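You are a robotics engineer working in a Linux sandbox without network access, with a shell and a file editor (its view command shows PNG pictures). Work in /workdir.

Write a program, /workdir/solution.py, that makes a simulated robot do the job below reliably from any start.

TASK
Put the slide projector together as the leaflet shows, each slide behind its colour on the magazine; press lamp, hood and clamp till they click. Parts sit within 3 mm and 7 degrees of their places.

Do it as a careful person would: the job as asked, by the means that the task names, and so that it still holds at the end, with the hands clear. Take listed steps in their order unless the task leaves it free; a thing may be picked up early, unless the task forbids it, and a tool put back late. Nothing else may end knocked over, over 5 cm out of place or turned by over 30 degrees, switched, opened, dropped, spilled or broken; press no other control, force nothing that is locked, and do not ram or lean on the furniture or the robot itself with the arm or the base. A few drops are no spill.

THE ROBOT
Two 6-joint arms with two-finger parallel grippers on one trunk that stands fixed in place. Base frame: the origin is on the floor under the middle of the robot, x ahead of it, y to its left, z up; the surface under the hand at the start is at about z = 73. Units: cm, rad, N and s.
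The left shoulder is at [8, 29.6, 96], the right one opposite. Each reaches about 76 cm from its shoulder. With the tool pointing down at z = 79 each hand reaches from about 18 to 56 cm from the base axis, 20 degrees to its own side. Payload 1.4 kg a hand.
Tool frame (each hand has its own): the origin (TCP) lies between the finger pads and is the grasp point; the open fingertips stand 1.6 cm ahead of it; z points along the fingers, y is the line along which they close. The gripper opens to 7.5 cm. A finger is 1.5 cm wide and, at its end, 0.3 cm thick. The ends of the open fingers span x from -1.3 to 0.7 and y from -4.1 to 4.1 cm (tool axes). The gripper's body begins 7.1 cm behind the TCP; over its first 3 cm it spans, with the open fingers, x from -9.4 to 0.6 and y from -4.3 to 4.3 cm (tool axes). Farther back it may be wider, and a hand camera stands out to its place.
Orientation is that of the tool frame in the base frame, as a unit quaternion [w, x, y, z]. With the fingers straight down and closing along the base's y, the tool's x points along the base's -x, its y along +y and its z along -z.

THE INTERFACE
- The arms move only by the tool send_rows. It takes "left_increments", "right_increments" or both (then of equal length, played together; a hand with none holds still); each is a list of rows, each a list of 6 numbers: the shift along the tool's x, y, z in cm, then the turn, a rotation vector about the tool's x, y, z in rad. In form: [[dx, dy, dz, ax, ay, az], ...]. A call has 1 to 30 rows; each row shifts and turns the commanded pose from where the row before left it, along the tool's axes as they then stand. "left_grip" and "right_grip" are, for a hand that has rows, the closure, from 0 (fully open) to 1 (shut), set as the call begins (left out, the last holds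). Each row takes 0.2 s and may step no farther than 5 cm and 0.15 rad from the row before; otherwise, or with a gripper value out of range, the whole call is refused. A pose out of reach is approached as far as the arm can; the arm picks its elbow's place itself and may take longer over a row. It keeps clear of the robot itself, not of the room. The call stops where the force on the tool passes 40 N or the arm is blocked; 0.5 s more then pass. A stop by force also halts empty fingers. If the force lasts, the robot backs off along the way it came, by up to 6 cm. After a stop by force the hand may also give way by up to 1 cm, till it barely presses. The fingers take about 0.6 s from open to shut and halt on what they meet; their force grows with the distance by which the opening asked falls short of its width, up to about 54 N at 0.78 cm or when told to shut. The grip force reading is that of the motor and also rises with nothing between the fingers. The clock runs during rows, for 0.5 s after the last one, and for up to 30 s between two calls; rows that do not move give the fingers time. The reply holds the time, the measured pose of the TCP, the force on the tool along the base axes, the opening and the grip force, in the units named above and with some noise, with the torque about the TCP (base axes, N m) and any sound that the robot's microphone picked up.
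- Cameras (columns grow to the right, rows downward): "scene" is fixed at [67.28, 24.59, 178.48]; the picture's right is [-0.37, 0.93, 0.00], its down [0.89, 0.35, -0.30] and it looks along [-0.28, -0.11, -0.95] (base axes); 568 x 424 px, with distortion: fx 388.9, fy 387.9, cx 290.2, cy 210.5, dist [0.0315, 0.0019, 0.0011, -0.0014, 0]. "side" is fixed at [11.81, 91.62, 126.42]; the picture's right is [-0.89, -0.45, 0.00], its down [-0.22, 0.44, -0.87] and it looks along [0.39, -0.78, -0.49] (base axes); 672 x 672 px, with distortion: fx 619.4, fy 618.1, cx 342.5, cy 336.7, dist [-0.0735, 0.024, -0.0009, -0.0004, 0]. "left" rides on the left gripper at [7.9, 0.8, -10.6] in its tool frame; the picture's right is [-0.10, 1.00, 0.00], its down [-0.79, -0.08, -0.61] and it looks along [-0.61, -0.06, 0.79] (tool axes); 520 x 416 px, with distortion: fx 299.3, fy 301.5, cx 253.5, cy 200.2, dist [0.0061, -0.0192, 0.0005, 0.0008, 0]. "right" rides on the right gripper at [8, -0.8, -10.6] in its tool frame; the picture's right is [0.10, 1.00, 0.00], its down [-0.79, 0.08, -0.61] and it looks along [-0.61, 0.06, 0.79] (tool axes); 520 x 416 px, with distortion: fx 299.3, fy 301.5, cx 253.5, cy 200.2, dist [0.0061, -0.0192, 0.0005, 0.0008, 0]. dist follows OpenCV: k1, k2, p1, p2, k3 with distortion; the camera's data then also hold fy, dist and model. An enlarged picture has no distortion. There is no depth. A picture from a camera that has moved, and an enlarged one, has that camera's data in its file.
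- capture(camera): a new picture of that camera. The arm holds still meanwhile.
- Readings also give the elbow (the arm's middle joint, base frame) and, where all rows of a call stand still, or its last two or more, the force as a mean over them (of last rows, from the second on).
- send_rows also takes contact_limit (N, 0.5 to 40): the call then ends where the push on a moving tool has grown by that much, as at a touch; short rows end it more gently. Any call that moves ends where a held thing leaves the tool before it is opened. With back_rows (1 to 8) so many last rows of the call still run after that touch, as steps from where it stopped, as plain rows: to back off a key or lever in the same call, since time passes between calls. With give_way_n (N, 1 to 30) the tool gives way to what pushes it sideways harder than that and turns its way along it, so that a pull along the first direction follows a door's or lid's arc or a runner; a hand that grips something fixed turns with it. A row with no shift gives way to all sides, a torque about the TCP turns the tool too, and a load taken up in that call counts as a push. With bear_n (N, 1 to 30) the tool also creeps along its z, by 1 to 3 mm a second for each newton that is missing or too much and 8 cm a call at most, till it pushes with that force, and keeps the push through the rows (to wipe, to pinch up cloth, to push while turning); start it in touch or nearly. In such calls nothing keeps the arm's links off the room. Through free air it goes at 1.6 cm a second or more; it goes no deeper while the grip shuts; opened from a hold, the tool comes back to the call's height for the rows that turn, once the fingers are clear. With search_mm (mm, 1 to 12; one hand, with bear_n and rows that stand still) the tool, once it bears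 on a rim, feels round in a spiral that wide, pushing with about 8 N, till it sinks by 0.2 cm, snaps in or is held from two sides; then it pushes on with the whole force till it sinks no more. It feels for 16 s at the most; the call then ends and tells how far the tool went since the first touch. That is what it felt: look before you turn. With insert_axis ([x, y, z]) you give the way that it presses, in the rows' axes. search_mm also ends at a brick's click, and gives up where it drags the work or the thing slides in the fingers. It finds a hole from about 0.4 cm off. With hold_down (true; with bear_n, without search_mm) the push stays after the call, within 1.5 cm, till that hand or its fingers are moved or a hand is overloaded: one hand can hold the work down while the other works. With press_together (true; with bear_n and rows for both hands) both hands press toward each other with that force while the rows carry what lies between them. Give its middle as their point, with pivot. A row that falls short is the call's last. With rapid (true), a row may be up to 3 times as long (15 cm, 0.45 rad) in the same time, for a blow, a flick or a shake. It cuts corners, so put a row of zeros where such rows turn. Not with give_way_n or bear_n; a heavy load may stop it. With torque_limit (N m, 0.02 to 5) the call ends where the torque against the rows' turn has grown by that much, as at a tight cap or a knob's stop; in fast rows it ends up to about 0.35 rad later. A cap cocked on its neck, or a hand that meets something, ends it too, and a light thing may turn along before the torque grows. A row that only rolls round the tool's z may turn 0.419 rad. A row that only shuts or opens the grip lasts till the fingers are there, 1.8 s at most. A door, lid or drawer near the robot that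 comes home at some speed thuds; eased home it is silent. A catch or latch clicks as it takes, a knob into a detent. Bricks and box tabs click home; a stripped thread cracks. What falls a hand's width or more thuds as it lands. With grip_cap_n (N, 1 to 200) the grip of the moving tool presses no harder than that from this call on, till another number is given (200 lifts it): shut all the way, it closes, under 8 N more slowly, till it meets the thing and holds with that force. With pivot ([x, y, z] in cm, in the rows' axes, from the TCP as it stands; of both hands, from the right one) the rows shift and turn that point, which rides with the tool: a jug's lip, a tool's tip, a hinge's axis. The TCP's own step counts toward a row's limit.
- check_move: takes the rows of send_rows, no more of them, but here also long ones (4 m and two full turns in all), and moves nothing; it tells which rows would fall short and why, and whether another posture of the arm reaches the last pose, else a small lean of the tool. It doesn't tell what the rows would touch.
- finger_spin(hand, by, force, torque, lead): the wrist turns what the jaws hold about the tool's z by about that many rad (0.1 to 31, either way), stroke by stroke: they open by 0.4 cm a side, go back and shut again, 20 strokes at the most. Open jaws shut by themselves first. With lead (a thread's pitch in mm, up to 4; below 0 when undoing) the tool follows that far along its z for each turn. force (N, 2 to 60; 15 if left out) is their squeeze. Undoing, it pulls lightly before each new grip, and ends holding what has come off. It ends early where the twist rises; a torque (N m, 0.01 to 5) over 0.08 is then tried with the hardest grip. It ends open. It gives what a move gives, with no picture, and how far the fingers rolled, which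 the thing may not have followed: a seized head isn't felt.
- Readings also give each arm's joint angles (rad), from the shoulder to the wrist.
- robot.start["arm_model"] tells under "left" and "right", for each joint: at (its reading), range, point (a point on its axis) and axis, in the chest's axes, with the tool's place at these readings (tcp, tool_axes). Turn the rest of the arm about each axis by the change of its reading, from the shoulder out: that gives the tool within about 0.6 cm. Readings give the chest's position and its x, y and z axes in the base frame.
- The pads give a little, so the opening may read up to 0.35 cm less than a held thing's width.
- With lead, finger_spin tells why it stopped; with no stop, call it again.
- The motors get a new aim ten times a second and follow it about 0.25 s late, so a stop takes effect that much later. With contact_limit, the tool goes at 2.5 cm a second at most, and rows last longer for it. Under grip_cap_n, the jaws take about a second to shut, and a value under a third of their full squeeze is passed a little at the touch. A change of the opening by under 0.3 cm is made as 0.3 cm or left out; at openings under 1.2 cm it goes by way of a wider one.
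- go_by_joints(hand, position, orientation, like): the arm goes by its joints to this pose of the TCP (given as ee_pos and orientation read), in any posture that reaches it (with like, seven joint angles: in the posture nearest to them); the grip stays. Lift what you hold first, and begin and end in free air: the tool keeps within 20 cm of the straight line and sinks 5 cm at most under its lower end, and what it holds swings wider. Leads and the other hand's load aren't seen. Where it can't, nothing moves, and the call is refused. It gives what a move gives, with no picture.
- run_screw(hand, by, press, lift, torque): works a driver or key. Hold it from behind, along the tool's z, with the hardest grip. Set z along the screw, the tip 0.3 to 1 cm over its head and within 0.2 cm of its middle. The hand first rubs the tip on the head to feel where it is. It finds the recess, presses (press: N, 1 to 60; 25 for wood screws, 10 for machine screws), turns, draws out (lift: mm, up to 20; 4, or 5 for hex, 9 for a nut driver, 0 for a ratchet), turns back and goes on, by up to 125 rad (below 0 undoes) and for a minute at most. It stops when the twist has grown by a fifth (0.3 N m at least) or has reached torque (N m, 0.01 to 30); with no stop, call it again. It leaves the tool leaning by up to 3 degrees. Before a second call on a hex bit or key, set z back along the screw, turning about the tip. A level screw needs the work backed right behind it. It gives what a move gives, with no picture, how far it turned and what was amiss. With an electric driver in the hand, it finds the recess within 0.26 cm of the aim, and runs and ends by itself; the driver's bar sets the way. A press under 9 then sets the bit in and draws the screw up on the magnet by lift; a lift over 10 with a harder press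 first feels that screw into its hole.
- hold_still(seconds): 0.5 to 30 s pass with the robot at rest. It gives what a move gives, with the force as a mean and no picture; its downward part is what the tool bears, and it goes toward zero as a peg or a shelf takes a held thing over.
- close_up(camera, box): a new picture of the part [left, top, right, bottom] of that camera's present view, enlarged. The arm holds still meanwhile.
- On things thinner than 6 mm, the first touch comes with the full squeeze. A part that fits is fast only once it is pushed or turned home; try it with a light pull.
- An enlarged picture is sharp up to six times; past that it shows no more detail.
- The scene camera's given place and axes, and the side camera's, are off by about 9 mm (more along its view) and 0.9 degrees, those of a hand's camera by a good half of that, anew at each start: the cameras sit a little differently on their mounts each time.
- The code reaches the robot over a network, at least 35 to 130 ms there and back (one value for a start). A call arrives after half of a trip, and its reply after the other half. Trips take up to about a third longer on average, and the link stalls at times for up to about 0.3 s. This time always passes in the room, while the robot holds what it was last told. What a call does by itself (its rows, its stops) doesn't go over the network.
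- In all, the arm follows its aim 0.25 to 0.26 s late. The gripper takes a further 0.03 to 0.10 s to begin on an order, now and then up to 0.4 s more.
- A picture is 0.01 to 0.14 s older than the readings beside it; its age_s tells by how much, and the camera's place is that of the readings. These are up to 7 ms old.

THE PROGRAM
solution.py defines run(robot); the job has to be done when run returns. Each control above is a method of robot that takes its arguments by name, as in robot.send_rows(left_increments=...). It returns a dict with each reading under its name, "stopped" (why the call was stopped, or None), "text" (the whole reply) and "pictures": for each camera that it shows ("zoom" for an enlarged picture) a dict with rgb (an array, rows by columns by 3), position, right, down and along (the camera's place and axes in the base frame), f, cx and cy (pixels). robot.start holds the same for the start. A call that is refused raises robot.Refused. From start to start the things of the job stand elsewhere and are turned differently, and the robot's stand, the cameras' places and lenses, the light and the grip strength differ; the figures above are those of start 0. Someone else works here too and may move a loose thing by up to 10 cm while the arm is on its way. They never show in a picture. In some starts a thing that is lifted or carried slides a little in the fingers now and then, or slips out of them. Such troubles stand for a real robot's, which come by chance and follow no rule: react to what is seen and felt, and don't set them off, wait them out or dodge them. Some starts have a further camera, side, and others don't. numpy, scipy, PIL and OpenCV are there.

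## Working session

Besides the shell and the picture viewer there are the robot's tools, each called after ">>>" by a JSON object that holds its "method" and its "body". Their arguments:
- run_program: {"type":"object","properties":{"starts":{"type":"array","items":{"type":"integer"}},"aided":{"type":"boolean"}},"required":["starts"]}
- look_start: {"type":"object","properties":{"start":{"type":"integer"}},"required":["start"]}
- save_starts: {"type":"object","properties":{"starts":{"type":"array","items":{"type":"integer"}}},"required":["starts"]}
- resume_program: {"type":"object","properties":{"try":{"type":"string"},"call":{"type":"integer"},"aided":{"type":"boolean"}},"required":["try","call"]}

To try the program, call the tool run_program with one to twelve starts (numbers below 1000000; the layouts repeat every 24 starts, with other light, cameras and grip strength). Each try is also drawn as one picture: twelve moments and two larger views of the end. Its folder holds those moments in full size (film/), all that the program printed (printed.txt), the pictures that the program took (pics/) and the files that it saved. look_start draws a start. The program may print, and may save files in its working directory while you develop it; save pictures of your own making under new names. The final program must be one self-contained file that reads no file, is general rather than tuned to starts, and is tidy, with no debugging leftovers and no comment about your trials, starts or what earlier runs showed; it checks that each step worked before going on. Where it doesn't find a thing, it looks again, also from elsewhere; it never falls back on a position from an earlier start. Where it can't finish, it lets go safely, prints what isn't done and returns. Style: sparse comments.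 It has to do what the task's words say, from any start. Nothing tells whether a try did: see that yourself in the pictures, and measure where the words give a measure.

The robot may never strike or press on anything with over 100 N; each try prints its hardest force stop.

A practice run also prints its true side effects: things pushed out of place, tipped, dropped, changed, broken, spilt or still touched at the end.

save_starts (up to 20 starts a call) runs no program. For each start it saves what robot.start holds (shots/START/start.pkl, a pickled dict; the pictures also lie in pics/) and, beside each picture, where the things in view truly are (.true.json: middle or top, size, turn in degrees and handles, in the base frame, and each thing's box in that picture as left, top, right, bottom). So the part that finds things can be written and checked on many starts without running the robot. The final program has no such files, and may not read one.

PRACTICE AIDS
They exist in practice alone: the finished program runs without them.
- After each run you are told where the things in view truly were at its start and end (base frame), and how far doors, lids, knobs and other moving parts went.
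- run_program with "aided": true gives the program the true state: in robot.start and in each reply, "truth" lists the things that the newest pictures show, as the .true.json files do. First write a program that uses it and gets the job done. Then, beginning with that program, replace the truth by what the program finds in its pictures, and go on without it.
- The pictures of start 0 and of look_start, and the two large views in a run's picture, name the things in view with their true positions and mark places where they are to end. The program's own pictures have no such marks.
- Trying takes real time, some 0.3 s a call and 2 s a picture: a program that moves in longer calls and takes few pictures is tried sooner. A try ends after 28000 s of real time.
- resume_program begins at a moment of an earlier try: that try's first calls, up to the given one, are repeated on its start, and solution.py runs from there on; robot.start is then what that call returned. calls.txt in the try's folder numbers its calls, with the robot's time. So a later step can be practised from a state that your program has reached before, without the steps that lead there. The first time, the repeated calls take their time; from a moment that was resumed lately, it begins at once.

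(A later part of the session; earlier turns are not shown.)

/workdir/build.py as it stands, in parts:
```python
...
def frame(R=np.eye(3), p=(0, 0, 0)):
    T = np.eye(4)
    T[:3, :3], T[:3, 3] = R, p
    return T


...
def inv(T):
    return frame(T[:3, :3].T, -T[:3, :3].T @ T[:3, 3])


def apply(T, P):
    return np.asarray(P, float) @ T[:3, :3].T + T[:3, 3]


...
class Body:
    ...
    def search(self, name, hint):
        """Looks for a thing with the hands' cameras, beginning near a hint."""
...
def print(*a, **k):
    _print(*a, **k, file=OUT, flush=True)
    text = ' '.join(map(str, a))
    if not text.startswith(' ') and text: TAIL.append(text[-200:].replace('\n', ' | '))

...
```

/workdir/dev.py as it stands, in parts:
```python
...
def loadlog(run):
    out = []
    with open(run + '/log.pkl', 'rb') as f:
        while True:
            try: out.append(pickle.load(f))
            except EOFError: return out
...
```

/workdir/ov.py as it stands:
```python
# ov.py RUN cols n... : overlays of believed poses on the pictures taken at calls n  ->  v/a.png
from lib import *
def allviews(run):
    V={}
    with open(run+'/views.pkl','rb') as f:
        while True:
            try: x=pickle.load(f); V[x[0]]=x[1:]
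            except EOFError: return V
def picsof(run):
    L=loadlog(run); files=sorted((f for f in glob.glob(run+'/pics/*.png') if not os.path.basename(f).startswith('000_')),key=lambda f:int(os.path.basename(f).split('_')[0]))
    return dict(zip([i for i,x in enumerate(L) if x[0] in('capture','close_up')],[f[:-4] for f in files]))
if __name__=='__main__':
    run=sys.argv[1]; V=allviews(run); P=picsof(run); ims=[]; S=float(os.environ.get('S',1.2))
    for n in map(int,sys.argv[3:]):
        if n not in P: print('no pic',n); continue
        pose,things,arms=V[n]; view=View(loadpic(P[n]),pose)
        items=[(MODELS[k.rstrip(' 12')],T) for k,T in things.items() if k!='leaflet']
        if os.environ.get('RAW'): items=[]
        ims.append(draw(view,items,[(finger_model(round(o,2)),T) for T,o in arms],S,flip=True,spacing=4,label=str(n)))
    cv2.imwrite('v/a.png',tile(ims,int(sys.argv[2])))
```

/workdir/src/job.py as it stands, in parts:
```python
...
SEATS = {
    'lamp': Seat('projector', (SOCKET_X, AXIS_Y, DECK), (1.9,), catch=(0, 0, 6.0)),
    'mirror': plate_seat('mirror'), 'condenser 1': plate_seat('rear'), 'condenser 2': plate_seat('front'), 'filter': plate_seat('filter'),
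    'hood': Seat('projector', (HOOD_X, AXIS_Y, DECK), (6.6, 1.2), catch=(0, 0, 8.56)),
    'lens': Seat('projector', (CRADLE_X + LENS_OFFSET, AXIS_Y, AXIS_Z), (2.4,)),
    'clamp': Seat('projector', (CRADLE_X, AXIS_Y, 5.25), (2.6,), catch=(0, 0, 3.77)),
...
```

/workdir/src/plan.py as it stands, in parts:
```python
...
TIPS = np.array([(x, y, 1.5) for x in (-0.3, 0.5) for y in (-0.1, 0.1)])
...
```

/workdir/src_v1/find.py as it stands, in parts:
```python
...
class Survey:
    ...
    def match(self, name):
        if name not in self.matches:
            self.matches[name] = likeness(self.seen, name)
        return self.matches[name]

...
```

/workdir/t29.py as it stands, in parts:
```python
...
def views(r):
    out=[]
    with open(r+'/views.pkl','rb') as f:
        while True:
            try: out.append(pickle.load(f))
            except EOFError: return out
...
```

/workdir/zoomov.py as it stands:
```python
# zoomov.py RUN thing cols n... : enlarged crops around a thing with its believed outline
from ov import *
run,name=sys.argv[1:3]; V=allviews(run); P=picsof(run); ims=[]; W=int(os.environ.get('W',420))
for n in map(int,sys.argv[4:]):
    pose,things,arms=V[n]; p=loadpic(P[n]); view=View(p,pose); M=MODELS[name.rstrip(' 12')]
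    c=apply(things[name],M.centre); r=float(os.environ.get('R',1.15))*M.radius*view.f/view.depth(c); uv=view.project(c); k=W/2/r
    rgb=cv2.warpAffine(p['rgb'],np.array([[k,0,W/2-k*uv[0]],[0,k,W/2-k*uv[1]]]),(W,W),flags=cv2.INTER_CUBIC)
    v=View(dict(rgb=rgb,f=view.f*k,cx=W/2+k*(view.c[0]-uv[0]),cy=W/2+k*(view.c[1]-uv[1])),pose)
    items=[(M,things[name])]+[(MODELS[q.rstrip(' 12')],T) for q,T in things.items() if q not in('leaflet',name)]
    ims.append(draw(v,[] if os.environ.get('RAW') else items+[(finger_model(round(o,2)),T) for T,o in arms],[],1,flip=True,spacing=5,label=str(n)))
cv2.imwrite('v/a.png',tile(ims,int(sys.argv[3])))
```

View /workdir/v/a.png

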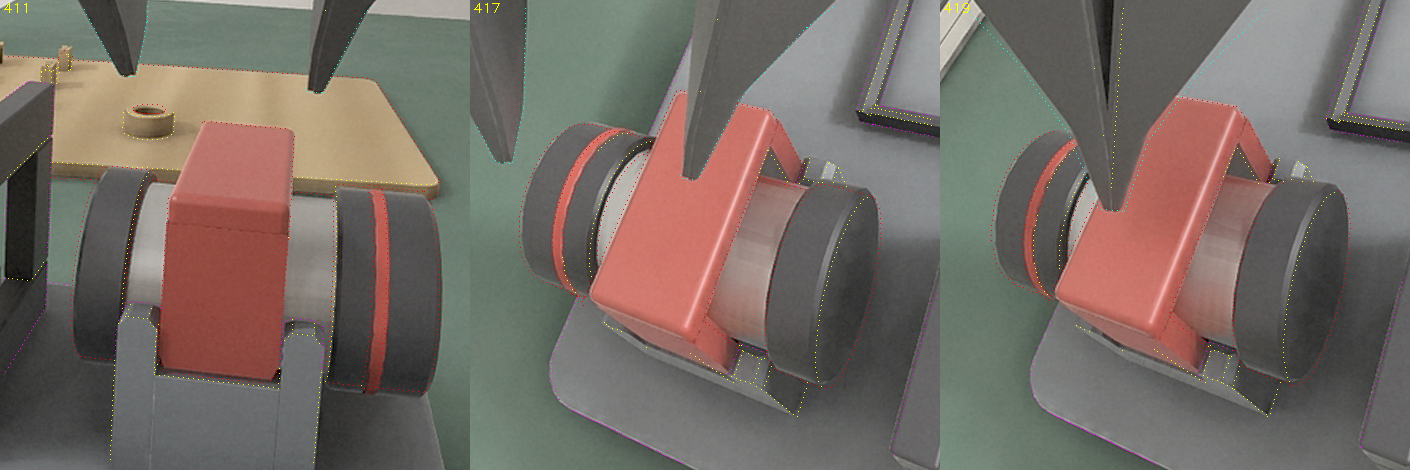

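```bash
cd /workdir && export OMP_NUM_THREADS=1 && cat > t31.py <<'EOF'
# tip offsets in the pressed part's frame: at the last view, and (by readings) in the calls after
from ov import *
import glob,re
from dev import loadlog
np.set_printoptions(precision=2,suppress=True,linewidth=220)
for r in sorted(sum((glob.glob(f'runs/{n}*') for n in sys.argv[2:]),[])):
    if not os.path.exists(r+'/views.pkl'): continue
    V=allviews(r); L=loadlog(r); on=0
    for l in open(r+'/trace.txt'):
        if l.startswith(' == '): part=l.split()[1]
        if l.startswith('  press'): on=1
        if on and (m:=re.match(r'\s+@(\d+) (.)',l)):
            on+=1
            if on==3 and re.search(sys.argv[1],part):
                n,a=int(m[1]),int(m[2]=='r'); side=('left','right')[a]; _,th,arms=V[n]; T=arms[a][0]
                rd=lambda k: frame(Rot.from_quat(np.roll(L[k][2][side+'_orientation'],-1)).as_matrix(),L[k][2][side+'_ee_pos'])
                tip=np.average(TIPS,0,np.exp(-TIPS@T[2,:3]/0.1)); c=apply(th[part],SEATS[part].catch)
                off=lambda k: apply(T@inv(rd(n-1))@rd(k),tip)-c
                print(r[5:],part,'tilt %.0f yz %.2f'%(np.degrees(np.arccos(-T[2,2])),T[2,1]),off(n-1),*[off(k) for k in range(n+1,n+6)])
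            if on==3: on=0
EOF
python t31.py clamp 028 030; python t31.py lamp 028 030 023_start70 023_start68| head -24
```

```text
028_start85 clamp tilt 8 yz 0.13 [ 0.14 -0.02  0.82] [ 0.02 -0.08  0.35] [ 0.01 -0.04  0.1 ] [-0.07 -0.17  0.01] [-0.17 -0.25 -0.11] [-0.24 -0.37 -0.21]
028_start86 clamp tilt 23 yz -0.37 [0.1  0.08 0.69] [ 0.07 -0.12  0.39] [0.09 0.1  0.11] [ 0.    0.2  -0.14] [-0.09  0.25 -0.3 ] [-0.25  0.25 -0.53]
028_start88 clamp tilt 0 yz -0.00 [ 0.04 -0.03  0.74] [ 0.05 -0.02  0.62] [0.04 0.02 0.17] [-0.02  0.13  0.11] [-0.08  0.26  0.05] [-0.19  0.24 -0.07]
028_start91 clamp tilt 8 yz -0.13 [0.09 0.1  0.77] [ 0.02 -0.01  0.4 ] [0.07 0.16 0.16] [-0.04  0.21  0.  ] [-0.04  0.22 -0.13] [-0.22  0.19 -0.33]
028_start93 clamp tilt 0 yz -0.00 [-0.01 -0.04  0.6 ] [0.1  0.02 0.49] [-0.05  0.12  0.04] [-0.08  0.2  -0.12] [-0.13  0.22 -0.29] [-0.21  0.3  -0.48]
028_start95 clamp tilt 1 yz -0.01 [0.14 0.09 0.77] [ 0.05 -0.07  0.69] [ 0.09 -0.    0.17] [-0.04 -0.    0.09] [0.01 0.09 0.01] [-0.06  0.11 -0.17]
030_start100 clamp tilt 8 yz -0.13 [0.11 0.21 0.84] [ 0.08 -0.06  0.48] [0.13 0.15 0.25] [0.01 0.23 0.16] [0.01 0.33 0.04] [-0.12  0.17 -0.09]
030_start101 clamp tilt 15 yz -0.25 [0.14 0.18 0.68] [ 0.12 -0.05  0.39] [0.15 0.05 0.1 ] [ 0.1   0.16 -0.07] [ 0.05  0.23 -0.27] [-0.03  0.22 -0.39]
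030_start102 clamp tilt 1 yz -0.01 [0.03 0.16 0.73] [-0.01  0.08  0.57] [0.01 0.07 0.24] [-0.2   0.23  0.16] [-0.27  0.24  0.05] [-0.29  0.27 -0.11]
030_start103 clamp tilt 16 yz -0.26 [ 0.24 -0.1   0.84] [ 0.15 -0.03  0.83] [ 0.01  0.04 -0.04] [ 0.08  0.14 -0.19] [ 0.05  0.27 -0.34] [-0.12  0.26 -0.55]
030_start109 clamp tilt 15 yz 0.25 [-0.02 -0.05  0.63] [ 0.02 -0.1   0.71] [-0.19 -0.19 -0.05] [-0.27 -0.22 -0.17] [-0.37 -0.24 -0.28] [-0.46 -0.15 -0.48]
030_start110 clamp tilt 23 yz 0.38 [0.19 0.02 0.98] [0.09 0.05 0.66] [ 0.24 -0.03  0.11] [ 0.41 -0.03 -0.14] [ 0.45 -0.09 -0.3 ] [ 0.34 -0.03 -0.47]
030_start110 clamp tilt 19 yz 0.32 [-1.22  0.17  0.26] [-0.2   0.26  0.36] [0.05 0.3  0.17] [ 0.01  0.3  -0.07] [-0.06  0.24 -0.24] [-0.25  0.2  -0.54]
030_start114 clamp tilt 7 yz -0.12 [-0.02 -0.05  0.53] [ 0.03 -0.12  0.64] [0.1  0.01 0.1 ] [ 0.02  0.03 -0.03] [-0.01  0.01 -0.1 ] [-0.05  0.18 -0.27]
030_start115 clamp tilt 7 yz -0.12 [-0.09  0.05  0.56] [0.03 0.04 0.49] [-0.04  0.14  0.05] [-0.05  0.11 -0.04] [-0.1   0.16 -0.18] [-0.26  0.12 -0.42]
030_start117 clamp tilt 0 yz -0.01 [-0.04 -0.04  0.65] [-0.   -0.06  0.5 ] [ 0.01 -0.08  0.07] [-0.09 -0.01 -0.13] [-0.15 -0.04 -0.28] [-0.17  0.02 -0.37]
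030_start118 clamp tilt 8 yz 0.13 [-0.03  0.26  0.64] [ 0.19 -0.06  0.74] [ 0.2  -0.11  0.14] [ 0.22 -0.22 -0.01] [ 0.12 -0.21 -0.22] [ 0.2  -0.02  0.18]
023_start68 lamp tilt 15 yz -0.25 [0.16 0.09 0.67] [ 0.1  -0.19  0.4 ] [0.37 0.04 0.2 ] [ 0.12  0.04 -0.04] [ 0.28  0.36 -0.17] [ 0.23  0.33 -0.28]
023_start68 lamp tilt 15 yz -0.25 [ 0.15 -0.04  0.77] [ 0.11 -0.07  0.34] [0.4  0.06 0.21] [0.13 0.16 0.01] [ 0.3   0.34 -0.18] [ 0.25  0.38 -0.23]
023_start68 lamp tilt 15 yz -0.25 [0.12 0.17 0.73] [0.13 0.18 0.68] [0.47 0.13 0.21] [ 0.17  0.29 -0.01] [ 0.37  0.53 -0.13] [ 0.25  0.65 -0.28]
023_start68 clamp tilt 0 yz -0.00 [0.1  0.17 0.69] [0.08 0.08 0.43] [0.18 0.17 0.25] [0.1  0.14 0.17] [0.04 0.13 0.11] [0.01 0.21 0.05]
023_start70 lamp tilt 15 yz -0.25 [0.1  0.09 0.58] [ 0.16 -0.09  0.62] [ 0.43 -0.14  0.17] [ 0.44  0.19 -0.07] [ 0.62  0.01 -0.21] [ 0.57  0.06 -0.33]
023_start70 lamp tilt 15 yz -0.25 [ 0.1  -0.07  0.62] [ 0.22 -0.03  0.72] [0.49 0.   0.17] [ 0.37  0.19 -0.08] [ 0.61  0.09 -0.2 ] [ 0.55  0.16 -0.32]
023_start70 lamp tilt 15 yz -0.25 [ 0.13 -0.    0.74] [ 0.19 -0.08  0.72] [ 0.4  -0.24  0.23] [ 0.44 -0.15  0.06] [ 0.54  0.01 -0.15] [ 0.51  0.01 -0.25]
023_start70 lamp tilt 15 yz -0.25 [ 0.11 -0.1   0.58] [ 0.06 -0.04  0.39] [ 0.52 -0.17  0.22] [0.42 0.03 0.03] [ 0.51  0.13 -0.17] [ 0.44  0.04 -0.26]
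023_start70 lamp tilt 15 yz -0.25 [ 0.09 -0.08  0.5 ] [ 0.21 -0.06  0.63] [ 0.52 -0.1   0.24] [ 0.47 -0.05  0.02] [ 0.71  0.03 -0.11] [ 0.62  0.05 -0.27]
023_start70 lamp tilt 15 yz -0.25 [ 0.11 -0.24  0.96] [ 0.12 -0.26  0.76] [ 0.39 -0.32  0.22] [ 0.25 -0.22  0.05] [ 0.57 -0.13 -0.09] [ 0.56 -0.09 -0.19]
023_start70 lamp tilt 15 yz -0.25 [0.11 0.03 0.63] [ 0.21 -0.18  0.98] [ 0.39 -0.24  0.28] [ 0.42 -0.08  0.04] [ 0.59 -0.16 -0.1 ] [ 0.52 -0.11 -0.22]
023_start70 lamp tilt 15 yz -0.25 [ 0.17 -0.26  0.81] [ 0.08 -0.12  0.39] [ 0.44 -0.29  0.21] [ 0.45 -0.02  0.04] [ 0.62 -0.05 -0.13] [ 0.55 -0.03 -0.23]
023_start70 lamp tilt 15 yz -0.25 [ 0.13 -0.01  0.82] [ 0.17 -0.07  0.65] [ 0.4  -0.1   0.22] [0.35 0.04 0.02] [ 0.6   0.09 -0.11] [ 0.54  0.16 -0.25]
023_start70 lamp tilt 15 yz -0.25 [ 0.09 -0.1   0.63] [0.12 0.01 0.66] [ 0.36 -0.2   0.29] [0.23 0.01 0.05] [ 0.45  0.07 -0.08] [ 0.36  0.07 -0.22]
023_start70 lamp tilt 15 yz -0.25 [0.07 0.02 0.63] [ 0.01 -0.16  0.47] [ 0.36 -0.24  0.18] [ 0.37 -0.03  0.02] [ 0.46 -0.05 -0.15] [ 0.49 -0.04 -0.34]
023_start70 lamp tilt 15 yz -0.25 [ 0.1  -0.2   0.86] [ 0.19 -0.17  0.65] [ 0.47 -0.2   0.21] [ 0.3  -0.01  0.03] [ 0.48  0.01 -0.16] [ 0.44  0.08 -0.28]
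023_start70 lamp tilt 15 yz -0.24 [ 0.01 -0.05  0.57] [ 0.   -0.23  0.49] [ 0.32 -0.13  0.22] [ 0.41  0.   -0.01] [ 0.63  0.01 -0.14] [ 0.52  0.02 -0.32]
023_start70 lamp tilt 15 yz -0.25 [ 0.08 -0.1   0.63] [ 0.21 -0.19  0.77] [ 0.4  -0.28  0.22] [ 0.29 -0.03 -0.01] [ 0.49 -0.02 -0.14] [ 0.46 -0.05 -0.27]
023_start70 lamp tilt 15 yz -0.25 [ 0.04 -0.08  0.67] [ 0.13 -0.19  0.62] [ 0.46 -0.14  0.16] [0.5  0.16 0.03] [ 0.6   0.07 -0.19] [ 0.52  0.07 -0.32]
023_start70 lamp tilt 15 yz -0.25 [ 0.13 -0.18  0.76] [ 0.18 -0.16  0.78] [ 0.35 -0.17  0.26] [ 0.28 -0.13 -0.  ] [ 0.56 -0.06 -0.12] [ 0.48 -0.03 -0.23]
023_start70 lamp tilt 15 yz -0.25 [ 0.09 -0.07  0.63] [0.16 0.12 0.72] [0.39 0.05 0.27] [0.36 0.15 0.07] [ 0.53  0.1  -0.09] [ 0.57  0.18 -0.2 ]
023_start70 lamp tilt 15 yz -0.25 [ 0.15 -0.11  0.91] [ 0.16 -0.1   0.73] [ 0.35 -0.21  0.29] [ 0.29 -0.03  0.09] [ 0.62  0.01 -0.05] [ 0.53 -0.02 -0.23]
023_start70 lamp tilt 15 yz 0.25 [ 0.04 -0.05  0.67] [ 0.1  -0.03  0.57] [ 0.34 -0.12  0.35] [ 0.1  -0.26  0.11] [ 0.17 -0.39 -0.03] [ 0.1  -0.41 -0.19]
028_start77 lamp tilt 30 yz -0.49 [0.15 0.13 0.73] [0.14 0.   0.54] [0.12 0.14 0.01] [ 0.37  0.28 -0.27] [ 0.27  0.25 -0.52] [ 0.14  0.1  -0.75]Exception ignored on flushing sys.stdout:
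BrokenPipeError: [Errno 32] Broken pipe
```

```bash
cd /workdir && export OMP_NUM_THREADS=1 && W=400 R=2.6 python zoomov.py runs/030_start110 clamp 3 467 486 488; cat src/find.py
```

```text
def shades(rgb):
    """Lightness and two hue coordinates of colours."""
    x = np.log(np.asarray(rgb, np.float32) + 10)
    return np.stack([x.mean(-1), x[..., 0] - x[..., 1], x[..., 2] - x[..., 1]], -1)


SHADES = shades(list(COLOURS.values()))
VIVID = ('brass', 'scarlet', 'filter', 'red', 'orange', 'yellow', 'green', 'blue', 'purple')
PALE = ('china', 'cream', 'bulb', 'paper', 'white')
SHADOW_TINT, DARK_TINT = np.float32([(0.1, -0.15), (0.05, -0.04)])
HUE_WIDTHS = {'dark': 0.1, 'wood': 0.05, 'steel': 0.05, 'bulb': 0.05, 'white': 0.05, 'paper': 0.05}


def likeness(seen, name):
    """How well colours (as shades) agree with a paint, from 0 to 1, allowing for shadow."""
    shade = SHADES[PAINTS[name]]
    d, hue = seen - shade, shade[1:]
    off = d[..., 1:] - (DARK_TINT if name == 'dark' else np.clip(-d[..., :1], 0, 0.6) * SHADOW_TINT * (name not in ('table', 'wood')))
    off += np.clip(-(off @ hue) / (hue @ hue), -0.1, 0.3 if name in VIVID else 0.2)[..., None] * hue
    width = 0.07 if name in VIVID else HUE_WIDTHS.get(name, 0.03)
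    light = np.where(d[..., 0] > 0, d[..., 0] / (0.25 if name == 'dark' else 0.45), d[..., 0] / (0.45 if name in PALE else 0.7))
    return np.exp(-0.5 * ((off[..., 0] ** 2 + off[..., 1] ** 2) / width ** 2 + (light * light) ** 2))


def headings(ways, step=12):
    """Each way of resting (axis and angle of its tilt, and the turn that repeats it) at every heading."""
    return [rot(EZ, np.radians(a)) @ rot(axis, np.radians(tilt)) for axis, tilt, period in ways for a in np.arange(0, period, step)]


PLATE_RESTS = headings([(EY, 0, 180), (EY, 90, 90), (EY, 45, 360)])
RESTS = {
    'projector': headings([(EY, 0, 360)]), 'board': headings([(EY, 0, 180)]),
    'leaflet': [rot(EZ, a) for a in np.radians(np.arange(-24, 25, 6))],
    'hood': headings([(EY, 0, 360), (EX, 90, 360), (EX, -90, 360)]), 'magazine': headings([(EY, 0, 360), (EX, 90, 360), (EX, -90, 360)]),
    'lens': headings([(EY, 0, 360), (EY, 25, 360), (EY, -25, 360), (EY, 90, 1), (EY, -90, 1)]),
    'clamp': headings([(EY, 90, 360), (EY, 0, 180), (EY, 180, 180), (EX, 90, 360)]), 'lamp': headings([(EY, 90, 360), (EY, 0, 1)]),
    'mirror': headings([(EY, 0, 360), (EY, 90, 90), (EY, -90, 90)]),
    'condenser': PLATE_RESTS, 'filter': PLATE_RESTS, **{c: headings([(EY, 0, 180), (EY, 90, 180), (EY, 45, 360)]) for c in LABELS}}


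class Survey:
    """Finds things in a view by their colours, with the table's green as the measure of the light."""

    def __init__(self, view):
        self.view = view
        seen = shades(cv2.GaussianBlur(view.rgb.astype(np.float32), (0, 0), 0.7))
        few, table = seen[::5, ::5].reshape(-1, 3), SHADES[PAINTS['table']]
        green = few[(few[:, 1] < 0.5 * table[1]) & (few[:, 2] - few[:, 1] < 0.3)]
        self.seen = seen + table - (np.median(green, 0) if len(green) > 200 else table)
        self.green, self.wood, self.evidences = likeness(self.seen, 'table'), likeness(self.seen, 'wood'), {}
        self.taken = np.zeros(seen.shape[:2], np.uint8)
        bare = cv2.morphologyEx(np.uint8(self.green > 0.4), cv2.MORPH_OPEN, np.ones((5, 5)))
        count, labels, stats, _ = cv2.connectedComponentsWithStats(bare)
        large = 1 + np.flatnonzero(stats[1:, cv2.CC_STAT_AREA] > 0.02 * stats[1:, cv2.CC_STAT_AREA].max(initial=0))
        self.outline = cv2.convexHull(cv2.findNonZero(np.uint8(np.isin(labels, large))))[:, 0] if count > 1 else np.zeros((1, 2), np.int32)
        self.table = cv2.fillConvexPoly(np.zeros_like(self.taken), self.outline, 1)

    def evidence(self, paint):
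        """For each pixel, from -1 to 1: how much it speaks for this paint against the bare table or a tray."""
        if paint not in self.evidences:
            name = list(COLOURS)[paint]
            match, ground, other = likeness(self.seen, name), np.maximum(self.green, self.wood), 0.3
            if name in ('wood', 'beige', 'paper'):
                ground, other = np.maximum(self.green, self.wood - match), 0.3 * (name == 'beige')
            found = match * (1 - ground) - (1 - match) * (other + (1 - other) * ground) * (0.5 if name == 'steel' else 1)
            self.evidences[paint] = np.float16(found if name in VIVID else np.where(self.table, found, np.float32(0 if name == 'paper' else -0.4)))
        return self.evidences[paint]

    def take(self, model, T, but=-1):
        """Sets aside what a known thing covers, but for one of its solids."""
        uv, lo, hi = self.pixels(model, T, 2)
        _, which, solid, _, _ = self.view.cast(uv + 0.5, [(model, T)])
        covered = np.uint8((which == 0) & (solid != but)).reshape((hi - lo) // 2 + 1).T
        part = self.taken[lo[1]:hi[1] + 1, lo[0]:hi[0] + 1]
        part |= cv2.dilate(np.kron(covered, np.ones((2, 2), np.uint8)), np.ones((3, 3)))[:len(part), :part.shape[1]]

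    def pixels(self, model, T, step=0):
        """A grid of pixels over the box round a model, and that box's corners."""
        uv = self.view.project(apply(T, model.points))
        lo, hi = np.clip([uv.min(0) - step, uv.max(0) + step], 0, self.view.size - 1).astype(int)
        step = step or 1 + int(np.sqrt((hi - lo).prod()) / 70)
        return np.mgrid[lo[0]:hi[0] + 1:step, lo[1]:hi[1] + 1:step].reshape(2, -1).T, lo, hi

    def agreement(self, model, T, others=()):
        """Mean evidence over what the view shows of a model."""
        uv = self.pixels(model, T)[0]
        _, which, _, paint, _ = self.view.cast(uv, [(model, T), *others])
        own = (which == 0) & (paint > PAINTS['glass'])
        total = sum(self.evidence(k)[uv[own & (paint == k), 1], uv[own & (paint == k), 0]].sum(dtype=float) for k in np.unique(paint[own]))
        return total / max(own.sum(), 10)

    def sites(self, model, radius, count, allowed):
        """Places where the model's paints gather, on a picture shrunk to some pixels per radius."""
        k = min(1.0, 10 / radius)
        shrink = lambda image: cv2.resize(np.float32(image), None, fx=k, fy=k, interpolation=cv2.INTER_AREA)
        free, heat = 1 - shrink(self.taken), 0
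        for paint, share in model.shares.items():
            near = cv2.GaussianBlur(shrink(np.maximum(self.evidence(paint), 0)) * free, (0, 0), 0.45 * radius * k)
            heat = heat + np.sqrt(share * np.maximum(near, 0))
        rows, columns = np.nonzero((heat == cv2.dilate(heat, np.ones((7, 7)))) & (heat > 0.08))
        uv = (np.column_stack([columns, rows])[np.argsort(-heat[rows, columns])] + 0.5) / k
        return [p for p in uv if allowed(self.view.on_level(p, TOP))][:count]

    def placings(self, kind, level, allowed, count):
        """Rough poses from matching the painted outline of each way of resting around the likely sites."""
        view, model = self.view, MODELS[kind]
        radius = model.radius * view.f / np.linalg.norm(view.on_level(view.size / 2, TOP) - view.eye)
        k = min(1.0, 24 / radius)
        maps = {paint: cv2.resize(np.float32(np.where(self.taken, -0.1, self.evidence(paint))), None, fx=k, fy=k, interpolation=cv2.INTER_AREA)
                for paint in model.shares}
        tries = []
        for n, site in enumerate(self.sites(model, radius, count, allowed)):
            base = level(view.on_level(site, TOP + 1))
            half = int(1.1 * k * model.radius * view.f / view.depth(view.on_level(site, base + model.radius / 2))) + 1
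            reach, middle = int(0.8 * half), np.rint((site + 0.5) * k - 0.5)
            grid = (np.stack(np.meshgrid(*[np.arange(-half, half + 1)] * 2), -1) + middle + 0.5) / k - 0.5
            corner = np.float32(np.column_stack([np.eye(2), half + reach - middle]))
            crops = {paint: cv2.warpAffine(image, corner, (2 * (half + reach) + 1,) * 2, flags=cv2.INTER_NEAREST) for paint, image in maps.items()}
            for R in RESTS[kind]:
                height = base - ((model.points - model.centre) @ R[2]).min()
                place = lambda uv: frame(R, view.on_level(uv, height) - R @ model.centre)
                paints = view.cast(grid.reshape(-1, 2), [(model, place(grid[half, half]))])[3].reshape(grid.shape[:2])
                score = sum(cv2.matchTemplate(crops[paint], np.float32(paints == paint), cv2.TM_CCORR) for paint in crops)
                _, top, _, at = cv2.minMaxLoc(score)
                tries.append((top, n, place(grid[half, half] + (np.array(at) - reach) / k)))
        chosen, marks = [], model.points[::3]
        for top, n, T in sorted(tries, key=lambda t: -t[0]):
            like = any(np.abs(apply(T, marks) - apply(other, marks)).max() < 0.45 * model.radius for _, other in chosen)
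            if top > 0 and not like and sum(m == n for m, _ in chosen) < 3:
                chosen.append((n, T))
        return [T for _, T in chosen[:3 * count]]

    def check(self, kind, T, cov, scene):
        result = fit(self.view, MODELS[kind], T, cov, scene, spacing=2.5)
        result.colour = self.agreement(MODELS[kind], result.pose, scene)
        result.merit = (result.merit + 0.5 * result.colour) * result.count / (result.count + 20)
        return result

    def find(self, kind, scene, level=lambda P: TOP, allowed=lambda P: True, count=3):
        """Fits at the likely places of a thing, the best first."""
        model, found = MODELS[kind], [Fit(np.eye(4))]
        for T in self.placings(kind, level, allowed, count):
            lever, (height, tilt) = carry(apply(T, model.centre), T[:3, 3]), (0.3, 5) if model.radius < 10 else (1.0, 0.7)
            found.append(self.check(kind, T, lever @ spread([0.2 + 0.04 * model.radius] * 2 + [height], [tilt, tilt, 7]) @ lever.T, scene))
        return sorted(found, key=lambda f: -f.merit)
```

View /workdir/v/a.png

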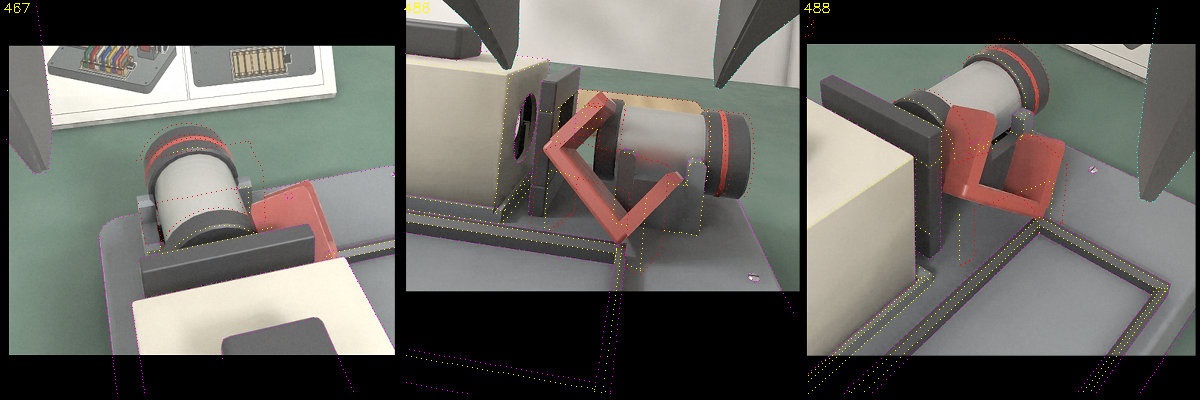

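```bash
cd /workdir && wc src/*.py
```

```text
   340   2072  17094 src/act.py
   113    696   6140 src/debug.py
    74    503   3433 src/exp_base.py
   147   1248   9638 src/find.py
   491   2828  26458 src/job.py
   120    574   4256 src/kin.py
   131   1170   7559 src/models.py
   148   1314   9473 src/models_param.py
   525   4509  32262 src/plan.py
   258   1794  13715 src/see.py
   157   1143   8528 src/shape.py
   385   2398  20199 src/world.py
  2889  20249 158755 total
```

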